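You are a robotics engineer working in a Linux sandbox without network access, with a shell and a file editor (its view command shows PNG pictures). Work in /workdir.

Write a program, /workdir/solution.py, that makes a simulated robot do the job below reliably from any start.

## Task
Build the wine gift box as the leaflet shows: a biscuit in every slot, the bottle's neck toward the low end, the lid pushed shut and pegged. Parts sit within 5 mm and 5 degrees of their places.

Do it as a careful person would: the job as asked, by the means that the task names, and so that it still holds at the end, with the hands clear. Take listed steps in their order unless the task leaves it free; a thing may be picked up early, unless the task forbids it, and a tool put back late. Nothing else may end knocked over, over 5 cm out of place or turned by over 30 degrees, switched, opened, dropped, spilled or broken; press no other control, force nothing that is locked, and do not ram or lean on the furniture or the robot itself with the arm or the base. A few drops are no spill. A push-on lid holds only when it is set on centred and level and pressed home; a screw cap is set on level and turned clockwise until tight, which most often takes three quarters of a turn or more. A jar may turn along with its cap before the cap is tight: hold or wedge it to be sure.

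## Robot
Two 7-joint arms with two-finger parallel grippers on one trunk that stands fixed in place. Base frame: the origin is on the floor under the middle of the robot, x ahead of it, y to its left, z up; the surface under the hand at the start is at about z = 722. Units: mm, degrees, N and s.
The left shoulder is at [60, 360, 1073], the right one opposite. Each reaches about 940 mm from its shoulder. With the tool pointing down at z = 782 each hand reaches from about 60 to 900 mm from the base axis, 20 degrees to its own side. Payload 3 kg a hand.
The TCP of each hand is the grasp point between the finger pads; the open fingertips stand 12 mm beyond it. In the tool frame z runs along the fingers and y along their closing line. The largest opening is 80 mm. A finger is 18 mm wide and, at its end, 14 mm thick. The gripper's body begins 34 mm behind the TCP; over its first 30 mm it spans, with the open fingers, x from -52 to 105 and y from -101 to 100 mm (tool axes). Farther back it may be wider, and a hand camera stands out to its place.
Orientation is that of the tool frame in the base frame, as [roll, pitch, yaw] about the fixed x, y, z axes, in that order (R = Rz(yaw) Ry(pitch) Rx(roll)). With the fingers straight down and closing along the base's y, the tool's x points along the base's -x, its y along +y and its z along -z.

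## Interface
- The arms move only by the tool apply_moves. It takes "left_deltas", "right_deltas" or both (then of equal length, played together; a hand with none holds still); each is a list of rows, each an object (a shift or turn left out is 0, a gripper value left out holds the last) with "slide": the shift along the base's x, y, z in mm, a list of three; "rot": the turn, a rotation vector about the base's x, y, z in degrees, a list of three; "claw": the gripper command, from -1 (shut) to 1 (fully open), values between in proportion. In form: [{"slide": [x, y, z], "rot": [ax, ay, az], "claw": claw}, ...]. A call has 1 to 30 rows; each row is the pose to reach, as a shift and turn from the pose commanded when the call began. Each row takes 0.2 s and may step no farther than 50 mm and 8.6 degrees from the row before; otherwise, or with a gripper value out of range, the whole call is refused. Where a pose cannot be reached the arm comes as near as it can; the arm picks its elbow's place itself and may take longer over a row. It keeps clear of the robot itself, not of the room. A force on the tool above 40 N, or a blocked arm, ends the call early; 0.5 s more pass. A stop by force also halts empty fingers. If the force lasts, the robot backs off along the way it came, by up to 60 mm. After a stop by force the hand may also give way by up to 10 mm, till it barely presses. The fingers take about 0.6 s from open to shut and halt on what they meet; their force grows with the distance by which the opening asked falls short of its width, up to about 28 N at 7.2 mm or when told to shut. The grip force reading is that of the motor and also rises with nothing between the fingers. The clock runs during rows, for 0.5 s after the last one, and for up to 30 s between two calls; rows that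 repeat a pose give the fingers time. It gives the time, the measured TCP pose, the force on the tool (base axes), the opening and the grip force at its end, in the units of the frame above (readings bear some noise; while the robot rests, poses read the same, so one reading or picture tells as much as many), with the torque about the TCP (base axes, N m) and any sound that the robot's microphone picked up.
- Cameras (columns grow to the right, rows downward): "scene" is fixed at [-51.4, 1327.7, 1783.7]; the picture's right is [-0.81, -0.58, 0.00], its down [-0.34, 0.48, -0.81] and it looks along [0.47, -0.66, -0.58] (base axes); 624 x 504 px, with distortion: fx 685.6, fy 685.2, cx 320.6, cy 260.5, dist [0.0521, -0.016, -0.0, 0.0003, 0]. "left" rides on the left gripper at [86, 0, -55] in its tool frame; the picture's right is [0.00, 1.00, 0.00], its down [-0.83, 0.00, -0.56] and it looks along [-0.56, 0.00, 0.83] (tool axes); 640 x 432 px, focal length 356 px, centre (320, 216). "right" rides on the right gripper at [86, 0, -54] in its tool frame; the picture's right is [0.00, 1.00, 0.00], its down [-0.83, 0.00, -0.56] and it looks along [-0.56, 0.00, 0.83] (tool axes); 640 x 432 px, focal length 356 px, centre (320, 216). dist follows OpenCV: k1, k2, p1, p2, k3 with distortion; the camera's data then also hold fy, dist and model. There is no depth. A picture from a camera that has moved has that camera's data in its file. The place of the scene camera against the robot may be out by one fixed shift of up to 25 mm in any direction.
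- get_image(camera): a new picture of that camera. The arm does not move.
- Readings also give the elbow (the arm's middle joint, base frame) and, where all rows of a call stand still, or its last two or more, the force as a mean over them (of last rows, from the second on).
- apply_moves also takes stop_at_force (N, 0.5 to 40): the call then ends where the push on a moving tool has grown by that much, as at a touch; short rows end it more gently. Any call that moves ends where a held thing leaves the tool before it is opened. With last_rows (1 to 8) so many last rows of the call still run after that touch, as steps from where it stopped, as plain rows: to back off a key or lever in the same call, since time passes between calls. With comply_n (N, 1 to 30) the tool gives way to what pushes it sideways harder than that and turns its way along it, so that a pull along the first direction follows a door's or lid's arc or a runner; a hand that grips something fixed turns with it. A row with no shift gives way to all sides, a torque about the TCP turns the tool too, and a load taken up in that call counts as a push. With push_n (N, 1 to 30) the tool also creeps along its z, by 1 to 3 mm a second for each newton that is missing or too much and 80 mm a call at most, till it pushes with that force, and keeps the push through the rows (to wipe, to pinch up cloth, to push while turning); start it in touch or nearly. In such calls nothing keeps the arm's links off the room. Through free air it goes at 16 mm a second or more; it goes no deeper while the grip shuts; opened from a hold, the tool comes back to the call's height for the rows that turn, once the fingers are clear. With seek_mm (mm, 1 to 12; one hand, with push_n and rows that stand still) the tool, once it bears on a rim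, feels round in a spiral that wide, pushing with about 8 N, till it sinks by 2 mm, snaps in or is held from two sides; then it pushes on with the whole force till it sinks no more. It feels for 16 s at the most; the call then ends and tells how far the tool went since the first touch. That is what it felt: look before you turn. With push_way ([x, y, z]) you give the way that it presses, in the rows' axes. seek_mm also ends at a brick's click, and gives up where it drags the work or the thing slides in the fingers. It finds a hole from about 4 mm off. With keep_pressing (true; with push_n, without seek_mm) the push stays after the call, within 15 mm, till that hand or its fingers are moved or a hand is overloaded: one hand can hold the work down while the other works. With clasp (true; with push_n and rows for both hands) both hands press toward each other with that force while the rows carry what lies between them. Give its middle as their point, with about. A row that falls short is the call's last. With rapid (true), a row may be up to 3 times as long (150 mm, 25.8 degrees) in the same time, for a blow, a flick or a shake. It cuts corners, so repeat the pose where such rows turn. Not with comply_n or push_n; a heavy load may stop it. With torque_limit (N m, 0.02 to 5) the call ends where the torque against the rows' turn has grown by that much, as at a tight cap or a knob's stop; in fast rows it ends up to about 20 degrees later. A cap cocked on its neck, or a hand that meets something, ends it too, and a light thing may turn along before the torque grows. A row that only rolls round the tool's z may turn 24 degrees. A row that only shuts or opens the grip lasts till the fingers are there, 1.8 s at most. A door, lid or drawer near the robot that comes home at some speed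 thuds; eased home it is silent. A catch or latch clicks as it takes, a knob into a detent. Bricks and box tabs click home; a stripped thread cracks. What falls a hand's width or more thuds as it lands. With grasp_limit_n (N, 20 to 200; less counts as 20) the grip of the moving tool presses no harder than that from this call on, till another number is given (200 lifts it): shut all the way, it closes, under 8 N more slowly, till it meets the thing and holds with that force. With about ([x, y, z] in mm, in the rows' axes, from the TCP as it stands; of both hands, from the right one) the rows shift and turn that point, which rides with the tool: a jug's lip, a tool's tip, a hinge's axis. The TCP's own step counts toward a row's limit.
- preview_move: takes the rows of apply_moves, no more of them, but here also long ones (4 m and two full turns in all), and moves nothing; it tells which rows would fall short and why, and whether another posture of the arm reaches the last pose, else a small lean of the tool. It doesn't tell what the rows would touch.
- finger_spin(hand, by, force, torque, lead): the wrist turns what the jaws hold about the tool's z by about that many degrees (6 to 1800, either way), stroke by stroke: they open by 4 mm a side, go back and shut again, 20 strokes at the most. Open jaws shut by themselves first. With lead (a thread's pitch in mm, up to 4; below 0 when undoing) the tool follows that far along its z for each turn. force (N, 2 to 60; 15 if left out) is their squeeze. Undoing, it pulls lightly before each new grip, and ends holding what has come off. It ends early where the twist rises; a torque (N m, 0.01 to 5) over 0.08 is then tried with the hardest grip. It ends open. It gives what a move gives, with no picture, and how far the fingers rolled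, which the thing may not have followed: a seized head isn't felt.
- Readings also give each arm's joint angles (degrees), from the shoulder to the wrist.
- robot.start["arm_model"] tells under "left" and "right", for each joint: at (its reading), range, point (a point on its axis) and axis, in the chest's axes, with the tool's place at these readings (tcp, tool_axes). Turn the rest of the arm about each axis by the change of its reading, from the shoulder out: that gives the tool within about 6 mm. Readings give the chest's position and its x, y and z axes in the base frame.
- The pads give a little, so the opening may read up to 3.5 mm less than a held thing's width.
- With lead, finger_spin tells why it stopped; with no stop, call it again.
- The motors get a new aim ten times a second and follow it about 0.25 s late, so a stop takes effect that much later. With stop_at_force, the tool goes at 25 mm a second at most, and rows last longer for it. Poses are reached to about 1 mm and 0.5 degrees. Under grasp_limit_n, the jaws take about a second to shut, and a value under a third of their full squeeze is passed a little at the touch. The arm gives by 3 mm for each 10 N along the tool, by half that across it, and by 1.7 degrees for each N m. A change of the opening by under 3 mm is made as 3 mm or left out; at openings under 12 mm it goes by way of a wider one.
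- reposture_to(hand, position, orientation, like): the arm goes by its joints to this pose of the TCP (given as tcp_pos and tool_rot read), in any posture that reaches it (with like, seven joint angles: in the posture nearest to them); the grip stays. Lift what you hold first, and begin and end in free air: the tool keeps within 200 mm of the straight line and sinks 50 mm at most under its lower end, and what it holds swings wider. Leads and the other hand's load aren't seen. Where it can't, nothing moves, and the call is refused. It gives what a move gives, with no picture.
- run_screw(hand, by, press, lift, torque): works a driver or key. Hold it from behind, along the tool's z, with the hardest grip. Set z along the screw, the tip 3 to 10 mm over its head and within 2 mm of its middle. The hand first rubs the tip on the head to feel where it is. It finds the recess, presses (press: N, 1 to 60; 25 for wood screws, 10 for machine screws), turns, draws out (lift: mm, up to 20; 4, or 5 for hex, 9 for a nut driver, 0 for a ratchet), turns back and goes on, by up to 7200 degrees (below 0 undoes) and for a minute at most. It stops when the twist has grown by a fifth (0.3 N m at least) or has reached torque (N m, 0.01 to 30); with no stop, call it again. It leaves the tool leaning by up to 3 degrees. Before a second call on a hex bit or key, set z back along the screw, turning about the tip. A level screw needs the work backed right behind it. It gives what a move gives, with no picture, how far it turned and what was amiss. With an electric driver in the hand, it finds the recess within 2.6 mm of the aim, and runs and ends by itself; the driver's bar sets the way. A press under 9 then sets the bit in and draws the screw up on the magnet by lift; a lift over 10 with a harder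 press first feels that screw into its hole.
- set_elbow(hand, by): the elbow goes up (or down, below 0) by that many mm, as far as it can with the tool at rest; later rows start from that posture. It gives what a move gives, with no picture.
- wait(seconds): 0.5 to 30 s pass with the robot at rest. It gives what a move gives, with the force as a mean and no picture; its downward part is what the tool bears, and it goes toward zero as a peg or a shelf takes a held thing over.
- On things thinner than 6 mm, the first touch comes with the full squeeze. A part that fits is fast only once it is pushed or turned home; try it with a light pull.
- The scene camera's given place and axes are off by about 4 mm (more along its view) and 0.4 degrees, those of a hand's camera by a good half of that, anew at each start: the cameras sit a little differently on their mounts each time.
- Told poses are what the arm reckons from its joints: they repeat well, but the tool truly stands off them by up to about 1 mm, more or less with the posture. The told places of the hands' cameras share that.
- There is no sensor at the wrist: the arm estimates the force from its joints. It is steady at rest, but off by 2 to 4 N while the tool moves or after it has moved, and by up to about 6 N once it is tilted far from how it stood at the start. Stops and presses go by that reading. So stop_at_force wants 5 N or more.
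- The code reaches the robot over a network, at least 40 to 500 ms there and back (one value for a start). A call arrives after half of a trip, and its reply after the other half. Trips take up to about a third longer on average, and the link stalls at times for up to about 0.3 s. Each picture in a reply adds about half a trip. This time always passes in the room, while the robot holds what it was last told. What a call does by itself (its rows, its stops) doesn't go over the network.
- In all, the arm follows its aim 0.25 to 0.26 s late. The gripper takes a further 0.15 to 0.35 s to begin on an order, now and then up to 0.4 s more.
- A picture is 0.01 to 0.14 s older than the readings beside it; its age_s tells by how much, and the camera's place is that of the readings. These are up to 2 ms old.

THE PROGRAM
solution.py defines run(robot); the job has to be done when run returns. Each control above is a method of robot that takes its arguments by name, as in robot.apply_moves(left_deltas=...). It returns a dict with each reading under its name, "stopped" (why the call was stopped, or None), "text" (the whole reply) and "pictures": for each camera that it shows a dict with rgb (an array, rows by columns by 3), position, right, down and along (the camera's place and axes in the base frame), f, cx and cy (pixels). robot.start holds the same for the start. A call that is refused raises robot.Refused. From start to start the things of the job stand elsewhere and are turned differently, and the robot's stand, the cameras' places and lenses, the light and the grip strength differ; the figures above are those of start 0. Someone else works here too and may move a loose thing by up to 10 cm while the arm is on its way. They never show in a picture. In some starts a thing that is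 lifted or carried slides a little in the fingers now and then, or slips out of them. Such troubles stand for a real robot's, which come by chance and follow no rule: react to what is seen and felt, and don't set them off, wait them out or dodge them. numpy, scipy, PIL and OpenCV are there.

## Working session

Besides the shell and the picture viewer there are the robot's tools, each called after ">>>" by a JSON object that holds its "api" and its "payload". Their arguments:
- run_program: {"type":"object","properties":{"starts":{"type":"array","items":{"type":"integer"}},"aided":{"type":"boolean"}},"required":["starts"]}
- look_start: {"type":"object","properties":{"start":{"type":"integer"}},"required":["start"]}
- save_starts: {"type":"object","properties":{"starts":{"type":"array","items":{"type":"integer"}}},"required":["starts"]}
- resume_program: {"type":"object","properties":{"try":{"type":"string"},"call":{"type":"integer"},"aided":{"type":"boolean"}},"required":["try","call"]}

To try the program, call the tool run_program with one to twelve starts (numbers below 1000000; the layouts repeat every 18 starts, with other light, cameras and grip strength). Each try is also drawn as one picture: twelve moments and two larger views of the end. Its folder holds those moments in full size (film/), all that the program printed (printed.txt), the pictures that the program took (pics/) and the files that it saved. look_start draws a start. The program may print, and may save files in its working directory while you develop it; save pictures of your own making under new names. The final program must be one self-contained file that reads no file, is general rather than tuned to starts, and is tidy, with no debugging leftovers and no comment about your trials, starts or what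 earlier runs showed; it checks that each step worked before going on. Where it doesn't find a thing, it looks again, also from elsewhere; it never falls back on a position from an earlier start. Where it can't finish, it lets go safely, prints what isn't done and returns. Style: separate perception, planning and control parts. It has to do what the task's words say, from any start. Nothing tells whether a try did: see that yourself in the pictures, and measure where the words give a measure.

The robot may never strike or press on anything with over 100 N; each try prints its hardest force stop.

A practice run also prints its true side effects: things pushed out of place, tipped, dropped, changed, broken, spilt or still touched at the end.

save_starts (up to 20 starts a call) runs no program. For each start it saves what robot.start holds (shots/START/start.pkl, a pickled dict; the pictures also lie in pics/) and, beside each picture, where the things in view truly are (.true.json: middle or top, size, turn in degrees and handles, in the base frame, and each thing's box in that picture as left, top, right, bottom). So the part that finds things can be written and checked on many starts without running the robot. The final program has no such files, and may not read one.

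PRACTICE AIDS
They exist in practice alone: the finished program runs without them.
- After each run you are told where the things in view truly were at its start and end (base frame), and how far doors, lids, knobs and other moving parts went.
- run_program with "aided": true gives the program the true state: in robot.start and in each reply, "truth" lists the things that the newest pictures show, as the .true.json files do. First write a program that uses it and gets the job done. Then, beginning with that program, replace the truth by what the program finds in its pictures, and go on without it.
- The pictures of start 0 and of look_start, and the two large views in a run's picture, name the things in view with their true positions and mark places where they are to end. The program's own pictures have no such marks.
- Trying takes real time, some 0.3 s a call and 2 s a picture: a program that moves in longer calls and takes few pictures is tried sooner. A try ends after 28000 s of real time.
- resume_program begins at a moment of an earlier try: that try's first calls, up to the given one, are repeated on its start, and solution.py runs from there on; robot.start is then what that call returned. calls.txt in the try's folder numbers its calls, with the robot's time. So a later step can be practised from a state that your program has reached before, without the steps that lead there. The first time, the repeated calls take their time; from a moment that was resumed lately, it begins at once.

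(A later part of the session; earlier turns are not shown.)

```bash
cd /workdir && cat src/a_geometry.py src/b_shapes.py
```

```text
"""Builds the wine gift box: bottom, biscuits, sides, ends, yokes, bottle, lid and peg."""
from contextlib import suppress
from copy import copy, deepcopy
from dataclasses import dataclass, replace
from functools import partial
from itertools import chain, compress, islice, product

import cv2
import numpy as np
from scipy.ndimage import (binary_opening, gaussian_filter, gaussian_filter1d, maximum_filter, maximum_filter1d,
                           uniform_filter1d)
from scipy.optimize import least_squares
from scipy.spatial.transform import Rotation

# ======================================================================================
# Geometry: poses are 4 x 4 matrices, in mm and degrees
# ======================================================================================

X, Y, Z = np.eye(3)
inv = np.linalg.inv
norm = np.linalg.norm


def pose(x=0.0, y=0.0, z=0.0, roll=0.0, pitch=0.0, yaw=0.0):
    frame = np.eye(4)
    frame[:3, :3] = Rotation.from_euler("xyz", [roll, pitch, yaw], degrees=True).as_matrix()
    frame[:3, 3] = x, y, z
    return frame


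def nudge(step):
    """The pose for a shift and a rotation vector."""
    frame = np.eye(4)
    frame[:3, :3] = Rotation.from_rotvec(np.array(step[3:], float), degrees=True).as_matrix()
    frame[:3, 3] = step[:3]
    return frame


def offset(origin, frame):
    """Shift and rotation vector that lead from one pose to another, in the first one's axes."""
    step = inv(origin) @ frame
    return np.r_[step[:3, 3], Rotation.from_matrix(step[:3, :3]).as_rotvec(degrees=True)]


def difference(start, goal):
    """Shift and rotation vector that lead from one pose to another, in the base's axes."""
    turn = Rotation.from_matrix(goal[:3, :3] @ start[:3, :3].T)
    return np.r_[goal[:3, 3] - start[:3, 3], turn.as_rotvec(degrees=True)]


def moved(frame, step):
    """A pose after a shift, and a turn if one is given, in the base's axes."""
    frame = frame.copy()
    frame[:3, 3] += step[:3]
    if len(step) > 3:
        frame[:3, :3] = nudge(step)[:3, :3] @ frame[:3, :3]
    return frame


def at_height(frame, z):
    return moved(frame, Z * (z - frame[2, 3]))


def place(frame, points):
    return np.asarray(points, float) @ frame[:3, :3].T + frame[:3, 3]


def unit(vectors):
    return vectors / (norm(vectors, axis=-1, keepdims=True) + 1e-12)


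def heading(frame):
    return float(np.degrees(np.arctan2(frame[1, 0], frame[0, 0])))


def levelled(frame):
    return pose(*frame[:3, 3], yaw=heading(frame))


def wrapped(angle):
    return (angle + 180.0) % 360.0 - 180.0


# ======================================================================================
# Perception: what the kit's parts look like
# ======================================================================================

BRIGHT, DARK, EITHER = 1, -1, 0


class Shape:
    """A part's visible edges, cut into short pieces, and the blocks that it fills.

    An edge row holds start, end, the normal of its face, the way into that face,
    and whether the face looks brighter or darker than what lies beside it.
    """

    def __init__(self, piece=9.0):
        self.piece = piece
        self.edges = np.zeros((0, 13))
        self.blocks = []
        self.rods = []

    def block(self, x, y, z):
        self.blocks.append((np.eye(4), *np.array([sorted(x), sorted(y), sorted(z)], float).T))

    def rod(self, start, end, radius, tone=EITHER):
        self.rods.append((np.array(start, float), np.array(end, float), radius, tone))

    def pieces(self, start, end, normal, inward, tone):
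        count = max(1, round(norm(np.subtract(end, start)) / self.piece))
        cuts = np.linspace(start, end, count + 1)
        return np.c_[cuts[:-1], cuts[1:], np.tile(np.r_[normal, inward, tone], (count, 1))]

    def line(self, start, end, normal, inward, tone):
        self.edges = np.r_[self.edges, self.pieces(start, end, normal, inward, tone)]

    def face(self, corners, normal, tone=EITHER):
        """The rim of a flat face."""
        corners = np.array(corners, float)
        following = np.roll(corners, -1, axis=0)
        sense = np.sign(np.cross(corners, following).sum(0) @ normal)
        for start, end in zip(corners, following):
            self.line(start, end, normal, sense * unit(np.cross(normal, end - start)), tone)

    def top(self, x, y, z, tone):
        self.face([(x[0], y[0], z), (x[1], y[0], z), (x[1], y[1], z), (x[0], y[1], z)], Z, tone)

    def disc(self, x, y, z, radius, tone):
        angles = np.radians(np.arange(0, 360, 30))
        self.face([(x + radius * np.cos(a), y + radius * np.sin(a), z) for a in angles], Z, tone)

    def hoop(self, x, radius, inward, tone):
        """The upper part of a ring round the x axis."""
        ring = np.array([(0, np.sin(a), np.cos(a)) for a in np.radians(np.arange(-60, 61, 15 if radius > 10 else 30))])
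        for start, end in zip(ring, ring[1:]):
            self.line(x * X + radius * start, x * X + radius * end, unit(start + end), inward, tone)

    def broad_faces(self, half_profile, half_thickness):
        """Both faces of an upright plate whose profile is mirrored in x."""
        profile = [*half_profile, *((-x, z) for x, z in reversed(half_profile) if x)]
        for way in (-1, 1):
            self.face([(x, way * half_thickness, z) for x, z in profile], way * Y)

    def narrow_faces(self, x, y, z):
        """The upright edges of a plate's two narrow faces."""
        for way in (-1, 1):
            for edge, inward in ((y[0], Y), (y[1], -Y)):
                self.line((way * x, edge, z[0]), (way * x, edge, z[1]), way * X, inward, EITHER)

    def lengthwise(self):
        """The shape with only those edges that stay where they are when it slides along x."""
        shape = copy(self)
        shape.edges = self.edges[norm(self.edges[:, 4:6] - self.edges[:, 1:3], axis=1) < 0.01]
        return shape

    def turned(self, frame):
        """The shape after quarter turns and a shift."""
        shape = Shape()
        shape.edges = Group([(self, frame)], np.eye(4)).edges_from(Z)
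        for _, low, high in self.blocks:
            shape.block(*place(frame, [low, high]).T)
        return shape

    def edges_from(self, eye):
        """All edges, with the outlines that the round parts have from this point."""
        edges = [self.edges]
        for start, end, radius, tone in self.rods:
            axis = unit(end - start)
            toward = eye - start - axis * ((eye - start) @ axis)
            cosine = min(radius / (norm(toward) + 1e-9), 1.0)
            for way in (-1, 1):
                out = cosine * unit(toward) + way * np.sqrt(1 - cosine ** 2) * np.cross(axis, unit(toward))
                edges.append(self.pieces(start + radius * out, end + radius * out, unit(toward), -out, tone))
        return np.concatenate(edges)

    def hull(self, spacing=8.0):
        """Points all over the blocks' surfaces."""
        points = []
        for _, low, high in self.blocks:
            axes = [np.linspace(a, b, int(np.ceil((b - a) / spacing)) + 1) for a, b in zip(low, high)]
            grid = np.stack(np.meshgrid(*axes), -1).reshape(-1, 3)
            points.append(grid[((grid == low) | (grid == high)).any(1)])
        return np.concatenate(points)

    @property
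    def foot(self):
        """How high its frame is over what it stands on."""
        return -min(low[2] for _, low, _ in self.blocks)


class Group:
    """Several posed shapes taken as one, in the frame of a given origin."""

    def __init__(self, bodies, origin):
        self.members = [(shape, inv(origin) @ frame) for shape, frame in bodies]
        self.blocks = [(frame @ own, low, high) for shape, frame in self.members for own, low, high in shape.blocks]

    def edges_from(self, eye):
        rows = []
        for shape, frame in self.members:
            edges, turn = shape.edges_from(place(inv(frame), eye)), frame[:3, :3].T
            rows.append(np.c_[place(frame, edges[:, :3]), place(frame, edges[:, 3:6]),
                              edges[:, 6:9] @ turn, edges[:, 9:12] @ turn, edges[:, 12]])
        return np.concatenate(rows)


def span(half, middle=0.0):
    return middle - half, middle + half


# The box's frame lies in the middle of the bottom's top face, with x toward the low end.
BOARD_THICKNESS, BOTTOM_THICKNESS, RACK_HEIGHT, HOLDER_HEIGHT = 12.0, 18.0, 16.0, 10.0
HALF_LENGTH, HALF_WIDTH, LID_HALF_LENGTH = 143.0, 61.0, 135.0
SIDE_Y, SIDE_SLOT_X, END_X, YOKE_X = 53.5, 85.0, 135.5, 72.0
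RIM_Z, EAR_Z, GROOVE_Z, BISCUIT_Z, SLOT_DEPTH = 90.0, 14.7, (74.8, 82.0), 10.5, 12.5
PIN_LENGTH, PEG_HEAD, PEG_LENGTH, PEG_HOLE = 15.0, 24.0, 33.0, (-50.0, -100.0)


def board_shape():
    shape = Shape(piece=16.0)
    shape.top(span(160), span(400), 0, DARK)
    shape.block(span(160), span(400), (-BOARD_THICKNESS, 0))
    shape.top(span(38, -50), span(130, 5), RACK_HEIGHT, DARK)
    shape.disc(*PEG_HOLE, RACK_HEIGHT, 3.5, DARK)
    shape.block(span(38, -50), span(130, 5), (0, RACK_HEIGHT))
    for x, y in chain(product((-60, 60), (182.7, 207.5, 237.5, 262.3)),
                      product((-104.5, -45.5, 45.5, 104.5), (295.5, 320.5, 355.5, 374.5))):
        shape.block(span(8, x), span(4, y), (0, HOLDER_HEIGHT))
    return shape


def bottom_shape():
    shape = Shape()
    shape.top(span(143), span(61), 0, BRIGHT)
    shape.block(span(143), span(61), (-BOTTOM_THICKNESS, 0))
    shape.narrow_faces(143, span(61), (-BOTTOM_THICKNESS, 0))
    for way in (-1, 1):
        shape.line((way * 143, -61, -BOTTOM_THICKNESS), (way * 143, 61, -BOTTOM_THICKNESS), way * X, Z, EITHER)
        shape.top(span(2.25, way * END_X), span(31.5), 0, DARK)
        for y in (-SIDE_Y, SIDE_Y):
            shape.top(span(31.5, way * SIDE_SLOT_X), span(2.25, y), 0, DARK)
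    return shape


def biscuit_rim(along):
    return np.sqrt(39.84 ** 2 - along ** 2) - 28.34


def biscuit_shape():
    shape = Shape()
    xs = np.linspace(-24, 24, 9)
    rim = np.c_[xs, np.zeros(9), biscuit_rim(xs)]
    for start, end in zip(rim, rim[1:]):
        normal = unit(np.cross(end - start, Y))
        for way in (-1, 1):
            shape.line(start + 2 * way * Y, end + 2 * way * Y, normal, -way * Y, EITHER)
            shape.line(2 * way * Y - start, 2 * way * Y - end, way * Y, normal, EITHER)
    for length, height in ((24, 3.4), (14, 8.9), (4, 11.3)):
        shape.block(span(length), span(2), span(height))
    return shape


def fallen_biscuit_shape():
    """It lies flat, with its length along y."""
    shape = Shape()
    rim = [(way * biscuit_rim(y), way * y, 2) for way in (-1, 1) for y in np.arange(-28, 28, 5.6)]
    shape.face(rim, Z)
    shape.block(span(8), span(18), span(2))
    return shape


def side_shape():
    """The trim is on the -y face."""
    shape = Shape()
    grooves = [(x + dx, y, RIM_Z) for x in (YOKE_X, -YOKE_X) for dx, y in ((5, 7.5), (5, 3.5), (-5, 3.5), (-5, 7.5))]
    shape.face([(-143, -7.5, RIM_Z), (143, -7.5, RIM_Z), (143, 7.5, RIM_Z), *grooves, (-143, 7.5, RIM_Z)], Z, BRIGHT)
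    for way in (-1, 1):
        shape.line((way * 143, 7.5, 0), (way * 143, 7.5, GROOVE_Z[0]), Y, -way * X, EITHER)
        shape.line((way * 143, -7.5, 0), (way * 143, -7.5, RIM_Z), way * X, Y, BRIGHT)
        shape.line((way * 143, 7.5, 0), (way * 143, 7.5, GROOVE_Z[0]), unit(way * X - Y), -Y, EITHER)
        shape.line((way * 143, -10, 0), (way * 143, -10, RIM_Z), unit(-way * X - Y / 4), -way * X, DARK)
        for y, facing in ((-10, way), (-7.5, -way)):
            shape.line((way * 131, y, 0), (way * 131, y, 78), unit(facing * X - Y / 4), way * X, DARK)
        for edge in (-1, 1):
            x = way * YOKE_X + 4.9 * edge
            shape.line((x, 7.5, 18), (x, 7.5, 72), Y, edge * X, EITHER)
    shape.line((-131, -10, 78), (131, -10, 78), -Y, Z, DARK)
    shape.line((-125, -7.5, 0), (125, -7.5, 0), -Y, Z, EITHER)
    shape.line((-143, 7.5, 0), (143, 7.5, 0), Y, Z, EITHER)
    shape.line((-143, 7.5, GROOVE_Z[1]), (143, 7.5, GROOVE_Z[1]), Y, Z, BRIGHT)
    shape.block(span(143), (-7.5, 3.5), (0, RIM_Z))
    shape.block(span(143), (-10, -7.5), (78, RIM_Z))
    for x in ((-143, -77), (-67, 67), (77, 143)):
        shape.block(x, (3.5, 7.5), (0, RIM_Z))
    return shape


def end_shape(height, holed):
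    shape = Shape(piece=7.0)
    shape.top(span(45.5), span(7.5), height, BRIGHT)
    shape.broad_faces([(45.5, 0), (45.5, height)], 7.5)
    shape.narrow_faces(45.5, span(7.5), (0, height))
    shape.block(span(45.5), span(7.5), (0, height))
    if holed:
        shape.disc(0, 0, height, 3.75, DARK)
    return shape


def yoke_shape(height, horn, radius, floor):
    shape = Shape(piece=6.0)
    cradle = [(radius * np.sin(a), floor + radius * (1 - np.cos(a))) for a in np.radians([75, 60, 45, 30, 15, 0])]
    shape.broad_faces([(0, 0), (45.2, 0), (45.2, EAR_Z), (49.2, EAR_Z), (49.2, height), (horn, height), *cradle], 4.5)
    shape.narrow_faces(49.2, span(4.4), (EAR_Z + 2, height))
    for way in (-1, 1):
        shape.top((way * horn, way * 49.2), span(4.4), height, EITHER)
        shape.block((way * horn, way * 49.2), span(4.4), (EAR_Z, height))
    shape.block(span(45.2), span(4.4), (0, floor))
    return shape


def bottle_shape():
    """The neck points along x."""
    shape = Shape(piece=12.0)
    shape.rod((-115, 0, 0), (22, 0, 0), 28.5)
    shape.rod((64, 0, 0), (118, 0, 0), 13.2)
    shape.hoop(-82, 28.5, X, BRIGHT)
    shape.hoop(-11, 28.5, -X, BRIGHT)
    shape.hoop(82, 13.2, X, EITHER)
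    for width, height in ((20, 20), (27, 8), (8, 27)):
        shape.block((-120, 30), span(width), span(height))
    shape.block((30, 120), span(9), span(9))
    return shape


def lid_shape():
    shape = Shape(piece=10.0)
    shape.line((135, -49.5, 6), (135, 49.5, 6), Z, -X, EITHER)
    shape.line((-135, -49.5, 6), (-135, 49.5, 6), Z, X, BRIGHT)
    for way in (-1, 1):
        shape.line((-135, way * 49.5, 6), (135, way * 49.5, 6), Z, -way * Y, BRIGHT)
    shape.disc(127.5, 0, 6, 4, DARK)
    shape.top(span(34, 45), span(8), 22, DARK)
    shape.block(span(135), span(49.5), (0, 6))
    shape.block(span(35, 45), span(9), (6, 22))
    return shape


def peg_shape():
    shape = Shape(piece=4.0)
    shape.rod((0, 0, PIN_LENGTH + 1), (0, 0, PEG_LENGTH - 3), 7.9)
    shape.rod((0, 0, 2), (0, 0, PIN_LENGTH - 1), 2.75)
    shape.disc(0, 0, PEG_LENGTH, 6.2, EITHER)
    shape.block(span(5.5), span(5.5), (PIN_LENGTH, PEG_LENGTH))
    shape.block(span(1.9), span(1.9), (0, PIN_LENGTH))
    return shape


def fallen_peg_shape():
    """It lies on its head, with the pin along x."""
    shape = Shape(piece=4.0)
    shape.rod((-6, 0, 0), (8, 0, 0), 7.9)
    shape.rod((11, 0, 0), (23, 0, 0), 2.75)
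    shape.hoop(-9, 6.2, X, EITHER)
    shape.hoop(9, 7.9, -X, EITHER)
    shape.block(span(7), span(4), span(7.9))
    return shape


def hand_shape(gap, margin=0.0):
    """Fingers, body, camera and wrist in the tool's frame."""
    shape = Shape()
    for way in (-1, 1):
        for z, thickness in (((-9, 12 + margin), 14.5), ((-17, -9), 21), ((-34, -17), 26.5)):
            shape.block(span(9 + margin), (way * (gap / 2 - margin / 2), way * (gap / 2 + thickness + margin)), z)
    shape.block(span(23), span(101), (-70, -32))
    shape.block(span(32), span(101), (-115, -70))
    shape.block((-53, -23), span(18), (-85, -32))
    shape.block((55, 106), span(19), (-100, -32))
    shape.block(span(60), span(60), (-270, -115))
    return shape


def pad_shape(y):
    """The line where a finger's dark pad meets its pale body, in the tool's frame."""
    shape = Shape(piece=3.0)
    shape.line((8, y, 10.5), (8, y, -1.5), X, -np.sign(y) * Y, DARK)
    return shape


BOARD, BOTTOM, BISCUIT, SIDE = board_shape(), bottom_shape(), biscuit_shape(), side_shape()
TALL_END, LOW_END = end_shape(RIM_Z, False), end_shape(74, True)
BODY_YOKE, NECK_YOKE = yoke_shape(39.5, 31.7, 30, 11.6), yoke_shape(54.5, 17.8, 15.3, 27.5)
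BOTTLE, LID, PEG = bottle_shape(), lid_shape(), peg_shape()
FALLEN_BISCUIT, FALLEN_PEG = fallen_biscuit_shape(), fallen_peg_shape()
```

```bash
cd /workdir && cp solution.py old/final_048.py && rm -rf old/src_ctx12a && cp -r src old/src_ctx12a
```

```text
(no output)
```

>>> {"api": "run_program", "payload": {"starts": [124,125,126,127,128,129,130,131,132,133,134,135]}}

```text
start 124: the program ran to its end; ended at 1013 s after 539 calls; force stops 0; side effects: none; picture: runs/048_start124/film.png
truly, at the start (base frame, mm): beech biscuit middle [675.0, 305.0, 749.0], turned 0.0 degrees; beech biscuit middle [675.0, 271.0, 749.0], turned 0.0 degrees; beech biscuit middle [675.0, 237.0, 749.0], turned 0.0 degrees; beech biscuit middle [675.0, 203.0, 749.0], turned 0.0 degrees; beech biscuit middle [675.0, 169.0, 749.0], turned 0.0 degrees; beech biscuit middle [675.0, 135.0, 749.0], turned 0.0 degrees; trimmed box side middle [725.0, 384.0, 779.0], turned 0.0 degrees; trimmed box side middle [725.0, 439.0, 779.0], turned 0.0 degrees; tall box end middle [650.0, 498.0, 779.0], turned 0.0 degrees; low box end middle [800.0, 498.0, 771.0], turned 0.0 degrees; walnut body yoke middle [650.0, 555.0, 754.0], turned 0.0 degrees; walnut neck yoke middle [800.0, 555.0, 761.0], turned 0.0 degrees; small wine bottle middle [725.0, -25.0, 769.0], turned 0.0 degrees; thin pine lid middle [725.0, -145.0, 759.0], turned 0.0 degrees; red lid peg middle [591.0, 281.0, 750.0], turned -87.0 degrees
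truly, at the end (base frame, mm): trimmed box side middle [722.0, 190.0, 797.0], turned -90.0 degrees; trimmed box side middle [833.0, 190.0, 797.0], turned 90.0 degrees; tall box end middle [779.0, 325.0, 797.0], turned 0.0 degrees; low box end middle [777.0, 54.0, 789.0], turned 0.0 degrees; thin pine lid middle [777.0, 182.0, 838.0], turned -90.0 degrees; red lid peg middle [776.0, 54.0, 834.0], turned -84.0 degrees; gift box parts board middle [725.0, 190.0, 743.0], turned -90.0 degrees
The box is built.

start 125: the program ran to its end; ended at 964 s after 535 calls; force stops 0; side effects: none; picture: runs/048_start125/film.png
truly, at the start (base frame, mm): beech biscuit middle [675.0, 305.0, 749.0], turned 0.0 degrees; beech biscuit middle [675.0, 271.0, 749.0], turned 0.0 degrees; beech biscuit middle [675.0, 237.0, 749.0], turned 0.0 degrees; beech biscuit middle [675.0, 203.0, 749.0], turned 0.0 degrees; beech biscuit middle [675.0, 169.0, 749.0], turned 0.0 degrees; beech biscuit middle [675.0, 135.0, 749.0], turned 0.0 degrees; trimmed box side middle [725.0, 384.0, 779.0], turned 0.0 degrees; trimmed box side middle [725.0, 439.0, 779.0], turned 0.0 degrees; tall box end middle [650.0, 498.0, 779.0], turned 0.0 degrees; low box end middle [800.0, 498.0, 771.0], turned 0.0 degrees; walnut body yoke middle [650.0, 555.0, 754.0], turned 0.0 degrees; walnut neck yoke middle [800.0, 555.0, 761.0], turned 0.0 degrees; small wine bottle middle [725.0, -25.0, 769.0], turned 0.0 degrees; thin pine lid middle [725.0, -145.0, 759.0], turned 0.0 degrees; red lid peg middle [681.0, 347.0, 750.0], turned 170.0 degrees
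truly, at the end (base frame, mm): trimmed box side middle [723.0, 189.0, 797.0], turned -90.0 degrees; trimmed box side middle [834.0, 190.0, 797.0], turned 90.0 degrees; tall box end middle [779.0, 324.0, 797.0], turned 0.0 degrees; low box end middle [780.0, 53.0, 789.0], turned 0.0 degrees; thin pine lid middle [779.0, 181.0, 838.0], turned -90.0 degrees; red lid peg middle [780.0, 53.0, 834.0], turned -160.0 degrees; gift box parts board middle [725.0, 190.0, 743.0], turned -90.0 degrees
The box is built.

start 126: the program ran to its end; ended at 1062 s after 544 calls; force stops 0; side effects: none; picture: runs/048_start126/film.png
truly, at the start (base frame, mm): beech biscuit middle [675.0, 305.0, 749.0], turned 0.0 degrees; beech biscuit middle [675.0, 271.0, 749.0], turned 0.0 degrees; beech biscuit middle [675.0, 237.0, 749.0], turned 0.0 degrees; beech biscuit middle [675.0, 203.0, 749.0], turned 0.0 degrees; beech biscuit middle [675.0, 169.0, 749.0], turned 0.0 degrees; beech biscuit middle [675.0, 135.0, 749.0], turned 0.0 degrees; trimmed box side middle [725.0, 384.0, 779.0], turned 0.0 degrees; trimmed box side middle [725.0, 439.0, 779.0], turned 0.0 degrees; tall box end middle [650.0, 498.0, 779.0], turned 0.0 degrees; low box end middle [800.0, 498.0, 771.0], turned 0.0 degrees; walnut body yoke middle [650.0, 555.0, 754.0], turned 0.0 degrees; walnut neck yoke middle [800.0, 555.0, 761.0], turned 0.0 degrees; small wine bottle middle [725.0, -25.0, 769.0], turned 0.0 degrees; thin pine lid middle [725.0, -145.0, 759.0], turned 0.0 degrees; red lid peg middle [673.0, 56.0, 750.0], turned 46.0 degrees
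truly, at the end (base frame, mm): trimmed box side middle [722.0, 188.0, 797.0], turned -90.0 degrees; trimmed box side middle [833.0, 190.0, 797.0], turned 90.0 degrees; tall box end middle [777.0, 324.0, 797.0], turned 0.0 degrees; low box end middle [779.0, 54.0, 789.0], turned 0.0 degrees; thin pine lid middle [777.0, 181.0, 838.0], turned -90.0 degrees; red lid peg middle [779.0, 53.0, 834.0], turned 41.0 degrees; gift box parts board middle [725.0, 190.0, 743.0], turned -90.0 degrees
Trying again: the bottle slipped out of the fingers.
The box is built.

start 127: the program ran to its end; ended at 1067 s after 529 calls; force stops 0; side effects: none; picture: runs/048_start127/film.png
truly, at the start (base frame, mm): beech biscuit middle [675.0, 305.0, 749.0], turned 0.0 degrees; beech biscuit middle [675.0, 271.0, 749.0], turned 0.0 degrees; beech biscuit middle [675.0, 237.0, 749.0], turned 0.0 degrees; beech biscuit middle [675.0, 203.0, 749.0], turned 0.0 degrees; beech biscuit middle [675.0, 169.0, 749.0], turned 0.0 degrees; beech biscuit middle [675.0, 135.0, 749.0], turned 0.0 degrees; trimmed box side middle [725.0, 384.0, 779.0], turned 0.0 degrees; trimmed box side middle [725.0, 439.0, 779.0], turned 0.0 degrees; tall box end middle [650.0, 498.0, 779.0], turned 0.0 degrees; low box end middle [800.0, 498.0, 771.0], turned 0.0 degrees; walnut body yoke middle [650.0, 555.0, 754.0], turned 0.0 degrees; walnut neck yoke middle [800.0, 555.0, 761.0], turned 0.0 degrees; small wine bottle middle [725.0, -25.0, 769.0], turned 0.0 degrees; thin pine lid middle [725.0, -145.0, 759.0], turned 0.0 degrees; red lid peg middle [569.0, 295.0, 750.0], turned 144.0 degrees
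truly, at the end (base frame, mm): trimmed box side middle [723.0, 189.0, 797.0], turned -90.0 degrees; trimmed box side middle [833.0, 189.0, 797.0], turned 90.0 degrees; tall box end middle [779.0, 325.0, 797.0], turned 0.0 degrees; low box end middle [778.0, 54.0, 789.0], turned 0.0 degrees; thin pine lid middle [777.0, 182.0, 838.0], turned -90.0 degrees; red lid peg middle [778.0, 54.0, 834.0], turned 145.0 degrees; gift box parts board middle [725.0, 190.0, 743.0], turned -90.0 degrees
The box is built.

start 128: the program ran to its end; ended at 1029 s after 548 calls; force stops 0; side effects: none; picture: runs/048_start128/film.png
truly, at the start (base frame, mm): beech biscuit middle [675.0, 305.0, 749.0], turned 0.0 degrees; beech biscuit middle [675.0, 271.0, 749.0], turned 0.0 degrees; beech biscuit middle [675.0, 237.0, 749.0], turned 0.0 degrees; beech biscuit middle [675.0, 203.0, 749.0], turned 0.0 degrees; beech biscuit middle [675.0, 169.0, 749.0], turned 0.0 degrees; beech biscuit middle [675.0, 135.0, 749.0], turned 0.0 degrees; trimmed box side middle [725.0, 384.0, 779.0], turned 0.0 degrees; trimmed box side middle [725.0, 439.0, 779.0], turned 0.0 degrees; tall box end middle [650.0, 498.0, 779.0], turned 0.0 degrees; low box end middle [800.0, 498.0, 771.0], turned 0.0 degrees; walnut body yoke middle [650.0, 555.0, 754.0], turned 0.0 degrees; walnut neck yoke middle [800.0, 555.0, 761.0], turned 0.0 degrees; small wine bottle middle [725.0, -25.0, 769.0], turned 0.0 degrees; thin pine lid middle [725.0, -145.0, 759.0], turned 0.0 degrees; red lid peg middle [883.0, 151.0, 750.0], turned 0.0 degrees
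truly, at the end (base frame, mm): trimmed box side middle [722.0, 188.0, 797.0], turned -90.0 degrees; trimmed box side middle [832.0, 189.0, 797.0], turned 90.0 degrees; tall box end middle [777.0, 325.0, 797.0], turned 1.0 degrees; low box end middle [779.0, 54.0, 789.0], turned 0.0 degrees; thin pine lid middle [777.0, 182.0, 838.0], turned -89.0 degrees; red lid peg middle [779.0, 54.0, 834.0], turned -150.0 degrees; gift box parts board middle [725.0, 190.0, 743.0], turned -90.0 degrees
The box is built.

start 129: the program ran to its end; ended at 1058 s after 578 calls; force stops 0; side effects: none; picture: runs/048_start129/film.png
truly, at the start (base frame, mm): beech biscuit middle [675.0, 305.0, 749.0], turned 0.0 degrees; beech biscuit middle [675.0, 271.0, 749.0], turned 0.0 degrees; beech biscuit middle [675.0, 237.0, 749.0], turned 0.0 degrees; beech biscuit middle [675.0, 203.0, 749.0], turned 0.0 degrees; beech biscuit middle [675.0, 169.0, 749.0], turned 0.0 degrees; beech biscuit middle [675.0, 135.0, 749.0], turned 0.0 degrees; trimmed box side middle [725.0, 384.0, 779.0], turned 0.0 degrees; trimmed box side middle [725.0, 439.0, 779.0], turned 0.0 degrees; tall box end middle [650.0, 498.0, 779.0], turned 0.0 degrees; low box end middle [800.0, 498.0, 771.0], turned 0.0 degrees; walnut body yoke middle [650.0, 555.0, 754.0], turned 0.0 degrees; walnut neck yoke middle [800.0, 555.0, 761.0], turned 0.0 degrees; small wine bottle middle [725.0, -25.0, 769.0], turned 0.0 degrees; thin pine lid middle [725.0, -145.0, 759.0], turned 0.0 degrees; red lid peg middle [566.0, 148.0, 750.0], turned -95.0 degrees; gift box parts board middle [725.0, 190.0, 743.0], turned -90.0 degrees
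truly, at the end (base frame, mm): trimmed box side middle [723.0, 188.0, 797.0], turned -89.0 degrees; trimmed box side middle [833.0, 190.0, 797.0], turned 91.0 degrees; tall box end middle [777.0, 324.0, 797.0], turned 1.0 degrees; low box end middle [780.0, 54.0, 789.0], turned 1.0 degrees; thin pine lid middle [778.0, 181.0, 838.0], turned -89.0 degrees; red lid peg middle [780.0, 53.0, 834.0], turned -94.0 degrees; gift box parts board middle [725.0, 190.0, 743.0], turned -90.0 degrees
The box is built.

start 130: the program ran to its end; ended at 771 s after 361 calls; force stops 0; side effects: none; picture: runs/048_start130/film.png
truly, at the start (base frame, mm): beech biscuit middle [675.0, 305.0, 749.0], turned 0.0 degrees; beech biscuit middle [675.0, 271.0, 749.0], turned 0.0 degrees; beech biscuit middle [675.0, 237.0, 749.0], turned 0.0 degrees; beech biscuit middle [675.0, 203.0, 749.0], turned 0.0 degrees; beech biscuit middle [675.0, 169.0, 749.0], turned 0.0 degrees; beech biscuit middle [675.0, 135.0, 749.0], turned 0.0 degrees; trimmed box side middle [725.0, 384.0, 779.0], turned 0.0 degrees; trimmed box side middle [725.0, 439.0, 779.0], turned 0.0 degrees; tall box end middle [650.0, 498.0, 779.0], turned 0.0 degrees; low box end middle [800.0, 498.0, 771.0], turned 0.0 degrees; walnut body yoke middle [650.0, 555.0, 754.0], turned 0.0 degrees; walnut neck yoke middle [800.0, 555.0, 761.0], turned 0.0 degrees; small wine bottle middle [725.0, -25.0, 769.0], turned 0.0 degrees; thin pine lid middle [725.0, -145.0, 759.0], turned 0.0 degrees; red lid peg middle [561.0, 213.0, 738.0], turned -6.0 degrees; gift box parts board middle [725.0, 190.0, 743.0], turned -90.0 degrees
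truly, at the end (base frame, mm): beech biscuit middle [778.0, 325.0, 751.0], turned 0.0 degrees; beech biscuit middle [778.0, 54.0, 751.0], turned 0.0 degrees; trimmed box side middle [723.0, 190.0, 797.0], turned -90.0 degrees; trimmed box side middle [833.0, 189.0, 797.0], turned 90.0 degrees; tall box end middle [811.0, 379.0, 752.0], turned 93.0 degrees; low box end middle [800.0, 498.0, 771.0], turned 0.0 degrees; walnut body yoke middle [650.0, 555.0, 754.0], turned 0.0 degrees; walnut neck yoke middle [800.0, 555.0, 761.0], turned 0.0 degrees; small wine bottle middle [725.0, -25.0, 769.0], turned 0.0 degrees; thin pine lid middle [725.0, -145.0, 759.0], turned 0.0 degrees; red lid peg middle [561.0, 213.0, 738.0], turned -6.0 degrees; gift box parts board middle [725.0, 190.0, 743.0], turned -90.0 degrees
Trying again: the tall end slipped out of the fingers.
Trying again: the tall end is not where it was thought to be.
Trying again: the tall end is not where it was thought to be.
Trying again: the tall end is not where it was thought to be.
Trying again: the tall end is not where it was thought to be.
Trying again: the tall end is not where it was thought to be.
Trying again: the tall end is not where it was thought to be.
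Trying again: the tall end is not where it was thought to be.
Stopped: the tall end could not be put in its place. Not done: tall end, low end, body yoke, neck yoke, bottle, start lid, shut lid, peg, last check.

start 131: the program ran to its end; ended at 988 s after 568 calls; force stops 0; side effects: none; picture: runs/048_start131/film.png
truly, at the start (base frame, mm): beech biscuit middle [675.0, 305.0, 749.0], turned 0.0 degrees; beech biscuit middle [675.0, 271.0, 749.0], turned 0.0 degrees; beech biscuit middle [675.0, 237.0, 749.0], turned 0.0 degrees; beech biscuit middle [675.0, 203.0, 749.0], turned 0.0 degrees; beech biscuit middle [675.0, 169.0, 749.0], turned 0.0 degrees; beech biscuit middle [675.0, 135.0, 749.0], turned 0.0 degrees; trimmed box side middle [725.0, 384.0, 779.0], turned 0.0 degrees; trimmed box side middle [725.0, 439.0, 779.0], turned 0.0 degrees; tall box end middle [650.0, 498.0, 779.0], turned 0.0 degrees; low box end middle [800.0, 498.0, 771.0], turned 0.0 degrees; walnut body yoke middle [650.0, 555.0, 754.0], turned 0.0 degrees; walnut neck yoke middle [800.0, 555.0, 761.0], turned 0.0 degrees; small wine bottle middle [725.0, -25.0, 769.0], turned 0.0 degrees; thin pine lid middle [725.0, -145.0, 759.0], turned 0.0 degrees; red lid peg middle [594.0, 239.0, 750.0], turned -139.0 degrees; gift box parts board middle [725.0, 190.0, 743.0], turned -90.0 degrees
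truly, at the end (base frame, mm): trimmed box side middle [726.0, 189.0, 797.0], turned -90.0 degrees; trimmed box side middle [836.0, 188.0, 797.0], turned 90.0 degrees; tall box end middle [782.0, 325.0, 797.0], turned 0.0 degrees; low box end middle [780.0, 53.0, 789.0], turned 0.0 degrees; thin pine lid middle [780.0, 181.0, 838.0], turned -90.0 degrees; red lid peg middle [780.0, 53.0, 834.0], turned -142.0 degrees; gift box parts board middle [725.0, 190.0, 743.0], turned -90.0 degrees
The box is built.

start 132: the program ran to its end; ended at 1047 s after 519 calls; force stops 0; side effects: none; picture: runs/048_start132/film.png
truly, at the start (base frame, mm): beech biscuit middle [675.0, 305.0, 749.0], turned 0.0 degrees; beech biscuit middle [675.0, 271.0, 749.0], turned 0.0 degrees; beech biscuit middle [675.0, 237.0, 749.0], turned 0.0 degrees; beech biscuit middle [675.0, 203.0, 749.0], turned 0.0 degrees; beech biscuit middle [675.0, 169.0, 749.0], turned 0.0 degrees; beech biscuit middle [675.0, 135.0, 749.0], turned 0.0 degrees; trimmed box side middle [725.0, 384.0, 779.0], turned 0.0 degrees; trimmed box side middle [725.0, 439.0, 779.0], turned 0.0 degrees; tall box end middle [650.0, 498.0, 779.0], turned 0.0 degrees; low box end middle [800.0, 498.0, 771.0], turned 0.0 degrees; walnut body yoke middle [650.0, 555.0, 754.0], turned 0.0 degrees; walnut neck yoke middle [800.0, 555.0, 761.0], turned 0.0 degrees; small wine bottle middle [725.0, -25.0, 769.0], turned 0.0 degrees; thin pine lid middle [725.0, -145.0, 759.0], turned 0.0 degrees; red lid peg middle [619.0, 156.0, 750.0], turned -57.0 degrees; gift box parts board middle [725.0, 190.0, 743.0], turned -90.0 degrees
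truly, at the end (base frame, mm): trimmed box side middle [723.0, 190.0, 797.0], turned -90.0 degrees; trimmed box side middle [833.0, 189.0, 797.0], turned 90.0 degrees; tall box end middle [780.0, 326.0, 797.0], turned -1.0 degrees; low box end middle [777.0, 55.0, 789.0], turned -1.0 degrees; thin pine lid middle [778.0, 182.0, 838.0], turned -90.0 degrees; red lid peg middle [778.0, 55.0, 834.0], turned -57.0 degrees; gift box parts board middle [725.0, 190.0, 743.0], turned -90.0 degrees
The box is built.

start 133: the program ran to its end; ended at 1040 s after 516 calls; force stops 0; side effects: none; picture: runs/048_start133/film.png
truly, at the start (base frame, mm): beech biscuit middle [675.0, 305.0, 749.0], turned 0.0 degrees; beech biscuit middle [675.0, 271.0, 749.0], turned 0.0 degrees; beech biscuit middle [675.0, 237.0, 749.0], turned 0.0 degrees; beech biscuit middle [675.0, 203.0, 749.0], turned 0.0 degrees; beech biscuit middle [675.0, 169.0, 749.0], turned 0.0 degrees; beech biscuit middle [675.0, 135.0, 749.0], turned 0.0 degrees; trimmed box side middle [725.0, 384.0, 779.0], turned 0.0 degrees; trimmed box side middle [725.0, 439.0, 779.0], turned 0.0 degrees; tall box end middle [650.0, 498.0, 779.0], turned 0.0 degrees; low box end middle [800.0, 498.0, 771.0], turned 0.0 degrees; walnut body yoke middle [650.0, 555.0, 754.0], turned 0.0 degrees; walnut neck yoke middle [800.0, 555.0, 761.0], turned 0.0 degrees; small wine bottle middle [725.0, -25.0, 769.0], turned 0.0 degrees; thin pine lid middle [725.0, -145.0, 759.0], turned 0.0 degrees; red lid peg middle [560.0, 193.0, 738.0], turned -136.0 degrees; gift box parts board middle [725.0, 190.0, 743.0], turned -90.0 degrees
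truly, at the end (base frame, mm): trimmed box side middle [723.0, 190.0, 797.0], turned -90.0 degrees; trimmed box side middle [833.0, 190.0, 797.0], turned 90.0 degrees; tall box end middle [778.0, 326.0, 797.0], turned 0.0 degrees; low box end middle [778.0, 55.0, 789.0], turned 0.0 degrees; thin pine lid middle [778.0, 183.0, 838.0], turned -90.0 degrees; red lid peg middle [778.0, 54.0, 834.0], turned -136.0 degrees; gift box parts board middle [725.0, 190.0, 743.0], turned -90.0 degrees
The box is built.

start 134: the program ran to its end; ended at 1090 s after 539 calls; force stops 0; side effects: none; picture: runs/048_start134/film.png
truly, at the start (base frame, mm): beech biscuit middle [675.0, 305.0, 749.0], turned 0.0 degrees; beech biscuit middle [675.0, 271.0, 749.0], turned 0.0 degrees; beech biscuit middle [675.0, 237.0, 749.0], turned 0.0 degrees; beech biscuit middle [675.0, 203.0, 749.0], turned 0.0 degrees; beech biscuit middle [675.0, 169.0, 749.0], turned 0.0 degrees; beech biscuit middle [675.0, 135.0, 749.0], turned 0.0 degrees; trimmed box side middle [725.0, 384.0, 779.0], turned 0.0 degrees; trimmed box side middle [725.0, 439.0, 779.0], turned 0.0 degrees; tall box end middle [650.0, 498.0, 779.0], turned 0.0 degrees; low box end middle [800.0, 498.0, 771.0], turned 0.0 degrees; walnut body yoke middle [650.0, 555.0, 754.0], turned 0.0 degrees; walnut neck yoke middle [800.0, 555.0, 761.0], turned 0.0 degrees; small wine bottle middle [725.0, -25.0, 769.0], turned 0.0 degrees; thin pine lid middle [725.0, -145.0, 759.0], turned 0.0 degrees; red lid peg middle [567.0, 125.0, 750.0], turned -17.0 degrees; gift box parts board middle [725.0, 190.0, 743.0], turned -90.0 degrees
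truly, at the end (base frame, mm): trimmed box side middle [723.0, 190.0, 797.0], turned -90.0 degrees; trimmed box side middle [834.0, 190.0, 797.0], turned 90.0 degrees; tall box end middle [780.0, 326.0, 797.0], turned 0.0 degrees; low box end middle [778.0, 54.0, 789.0], turned 0.0 degrees; thin pine lid middle [778.0, 183.0, 838.0], turned -90.0 degrees; red lid peg middle [778.0, 55.0, 834.0], turned -17.0 degrees; gift box parts board middle [725.0, 190.0, 743.0], turned -90.0 degrees
The box is built.

start 135: the program ran to its end; ended at 978 s after 525 calls; force stops 0; side effects: none; picture: runs/048_start135/film.png
truly, at the start (base frame, mm): beech biscuit middle [675.0, 305.0, 749.0], turned 0.0 degrees; beech biscuit middle [675.0, 271.0, 749.0], turned 0.0 degrees; beech biscuit middle [675.0, 237.0, 749.0], turned 0.0 degrees; beech biscuit middle [675.0, 203.0, 749.0], turned 0.0 degrees; beech biscuit middle [675.0, 169.0, 749.0], turned 0.0 degrees; beech biscuit middle [675.0, 135.0, 749.0], turned 0.0 degrees; trimmed box side middle [725.0, 384.0, 779.0], turned 0.0 degrees; trimmed box side middle [725.0, 439.0, 779.0], turned 0.0 degrees; tall box end middle [650.0, 498.0, 779.0], turned 0.0 degrees; low box end middle [800.0, 498.0, 771.0], turned 0.0 degrees; walnut body yoke middle [650.0, 555.0, 754.0], turned 0.0 degrees; walnut neck yoke middle [800.0, 555.0, 761.0], turned 0.0 degrees; small wine bottle middle [725.0, -25.0, 769.0], turned 0.0 degrees; thin pine lid middle [725.0, -145.0, 759.0], turned 0.0 degrees; red lid peg middle [625.0, 122.0, 750.0], turned 6.0 degrees
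truly, at the end (base frame, mm): trimmed box side middle [723.0, 189.0, 797.0], turned -90.0 degrees; trimmed box side middle [833.0, 189.0, 797.0], turned 90.0 degrees; tall box end middle [778.0, 324.0, 797.0], turned 0.0 degrees; low box end middle [778.0, 53.0, 789.0], turned 0.0 degrees; thin pine lid middle [777.0, 181.0, 838.0], turned -90.0 degrees; red lid peg middle [778.0, 53.0, 834.0], turned 7.0 degrees; gift box parts board middle [725.0, 190.0, 743.0], turned -90.0 degrees
The box is built.
```

View /workdir/runs/048_start130/film.png

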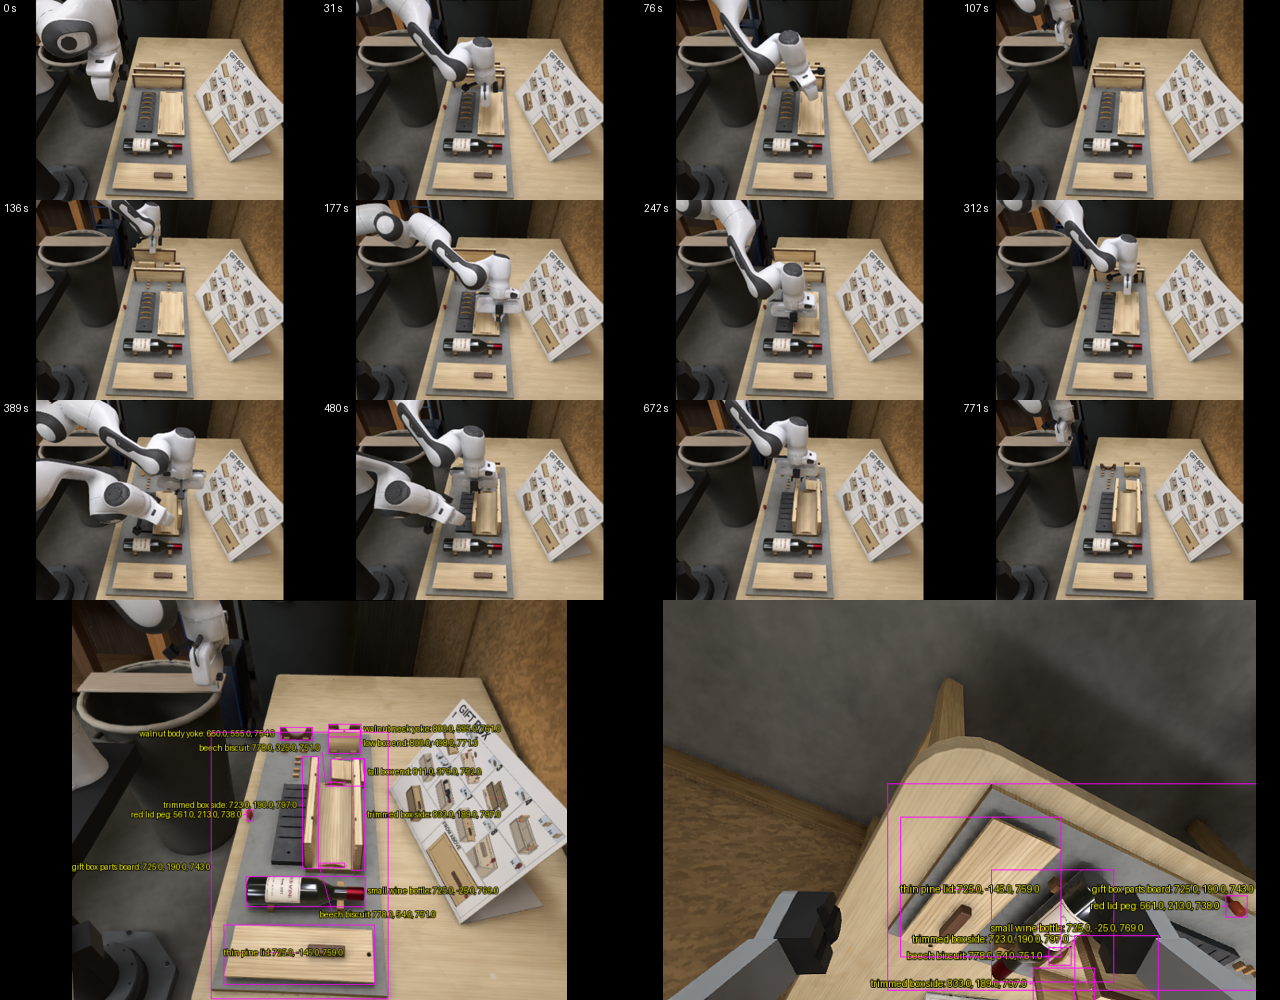

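```bash
cd /workdir; ls runs/048_start130 runs/048_start130/film; ls runs/048_start130/pics | tail -50 | tr '\n' ' '; sed -n 290,330p runs/048_start130/calls.txt | cut -c1-200
```

```text
runs/048_start130:
calls.txt
film
film.png
pics
printed.txt
solution.py

runs/048_start130/film:
00_0s.png
01_31s.png
02_76s.png
03_107s.png
04_136s.png
05_177s.png
06_247s.png
07_312s.png
08_389s.png
09_480s.png
10_672s.png
11_771s.png
300_left.json 300_left.png 303_left.json 303_left.png 307_left.json 307_left.png 317_left.json 317_left.png 320_left.json 320_left.png 324_left.json 324_left.png 328_left.json 328_left.png 331_left.json 331_left.png 334_left.json 334_left.png 338_left.json 338_left.png 341_left.json 341_left.png 345_left.json 345_left.png 355_left.json 355_left.png 358_left.json 358_left.png 361_left.json 361_left.png 364_left.json 364_left.png 368_left.json 368_left.png 371_left.json 371_left.png 374_left.json 374_left.png 378_left.json 378_left.png 382_left.json 382_left.png 385_left.json 385_left.png 395_left.json 395_left.png 398_left.json 398_left.png 402_left.json 402_left.png 290 596.5 s apply_moves
291 597.0 s get_image
292 604.6 s preview_move
293 610.4 s apply_moves
294 610.9 s get_image
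295 618.6 s preview_move
296 626.2 s apply_moves
297 626.6 s get_image
298 635.6 s preview_move
299 638.1 s apply_moves
300 638.6 s get_image
301 640.2 s apply_moves
302 642.4 s apply_moves
303 643.9 s apply_moves
304 645.1 s apply_moves
305 646.6 s apply_moves
306 648.7 s apply_moves
307 650.8 s apply_moves
308 651.6 s preview_move
309 655.8 s apply_moves
310 656.2 s get_image
311 657.1 s preview_move
312 660.4 s apply_moves
313 660.8 s get_image
314 665.9 s preview_move
315 671.4 s apply_moves
316 671.8 s get_image
317 673.7 s apply_moves
318 674.2 s get_image
319 676.8 s apply_moves
320 677.5 s preview_move
321 681.7 s apply_moves
322 682.1 s get_image
323 683.0 s preview_move
324 686.2 s apply_moves
325 686.6 s get_image
326 691.8 s preview_move
327 697.3 s apply_moves
328 697.7 s get_image
329 700.3 s apply_moves
330 701.0 s preview_move
```

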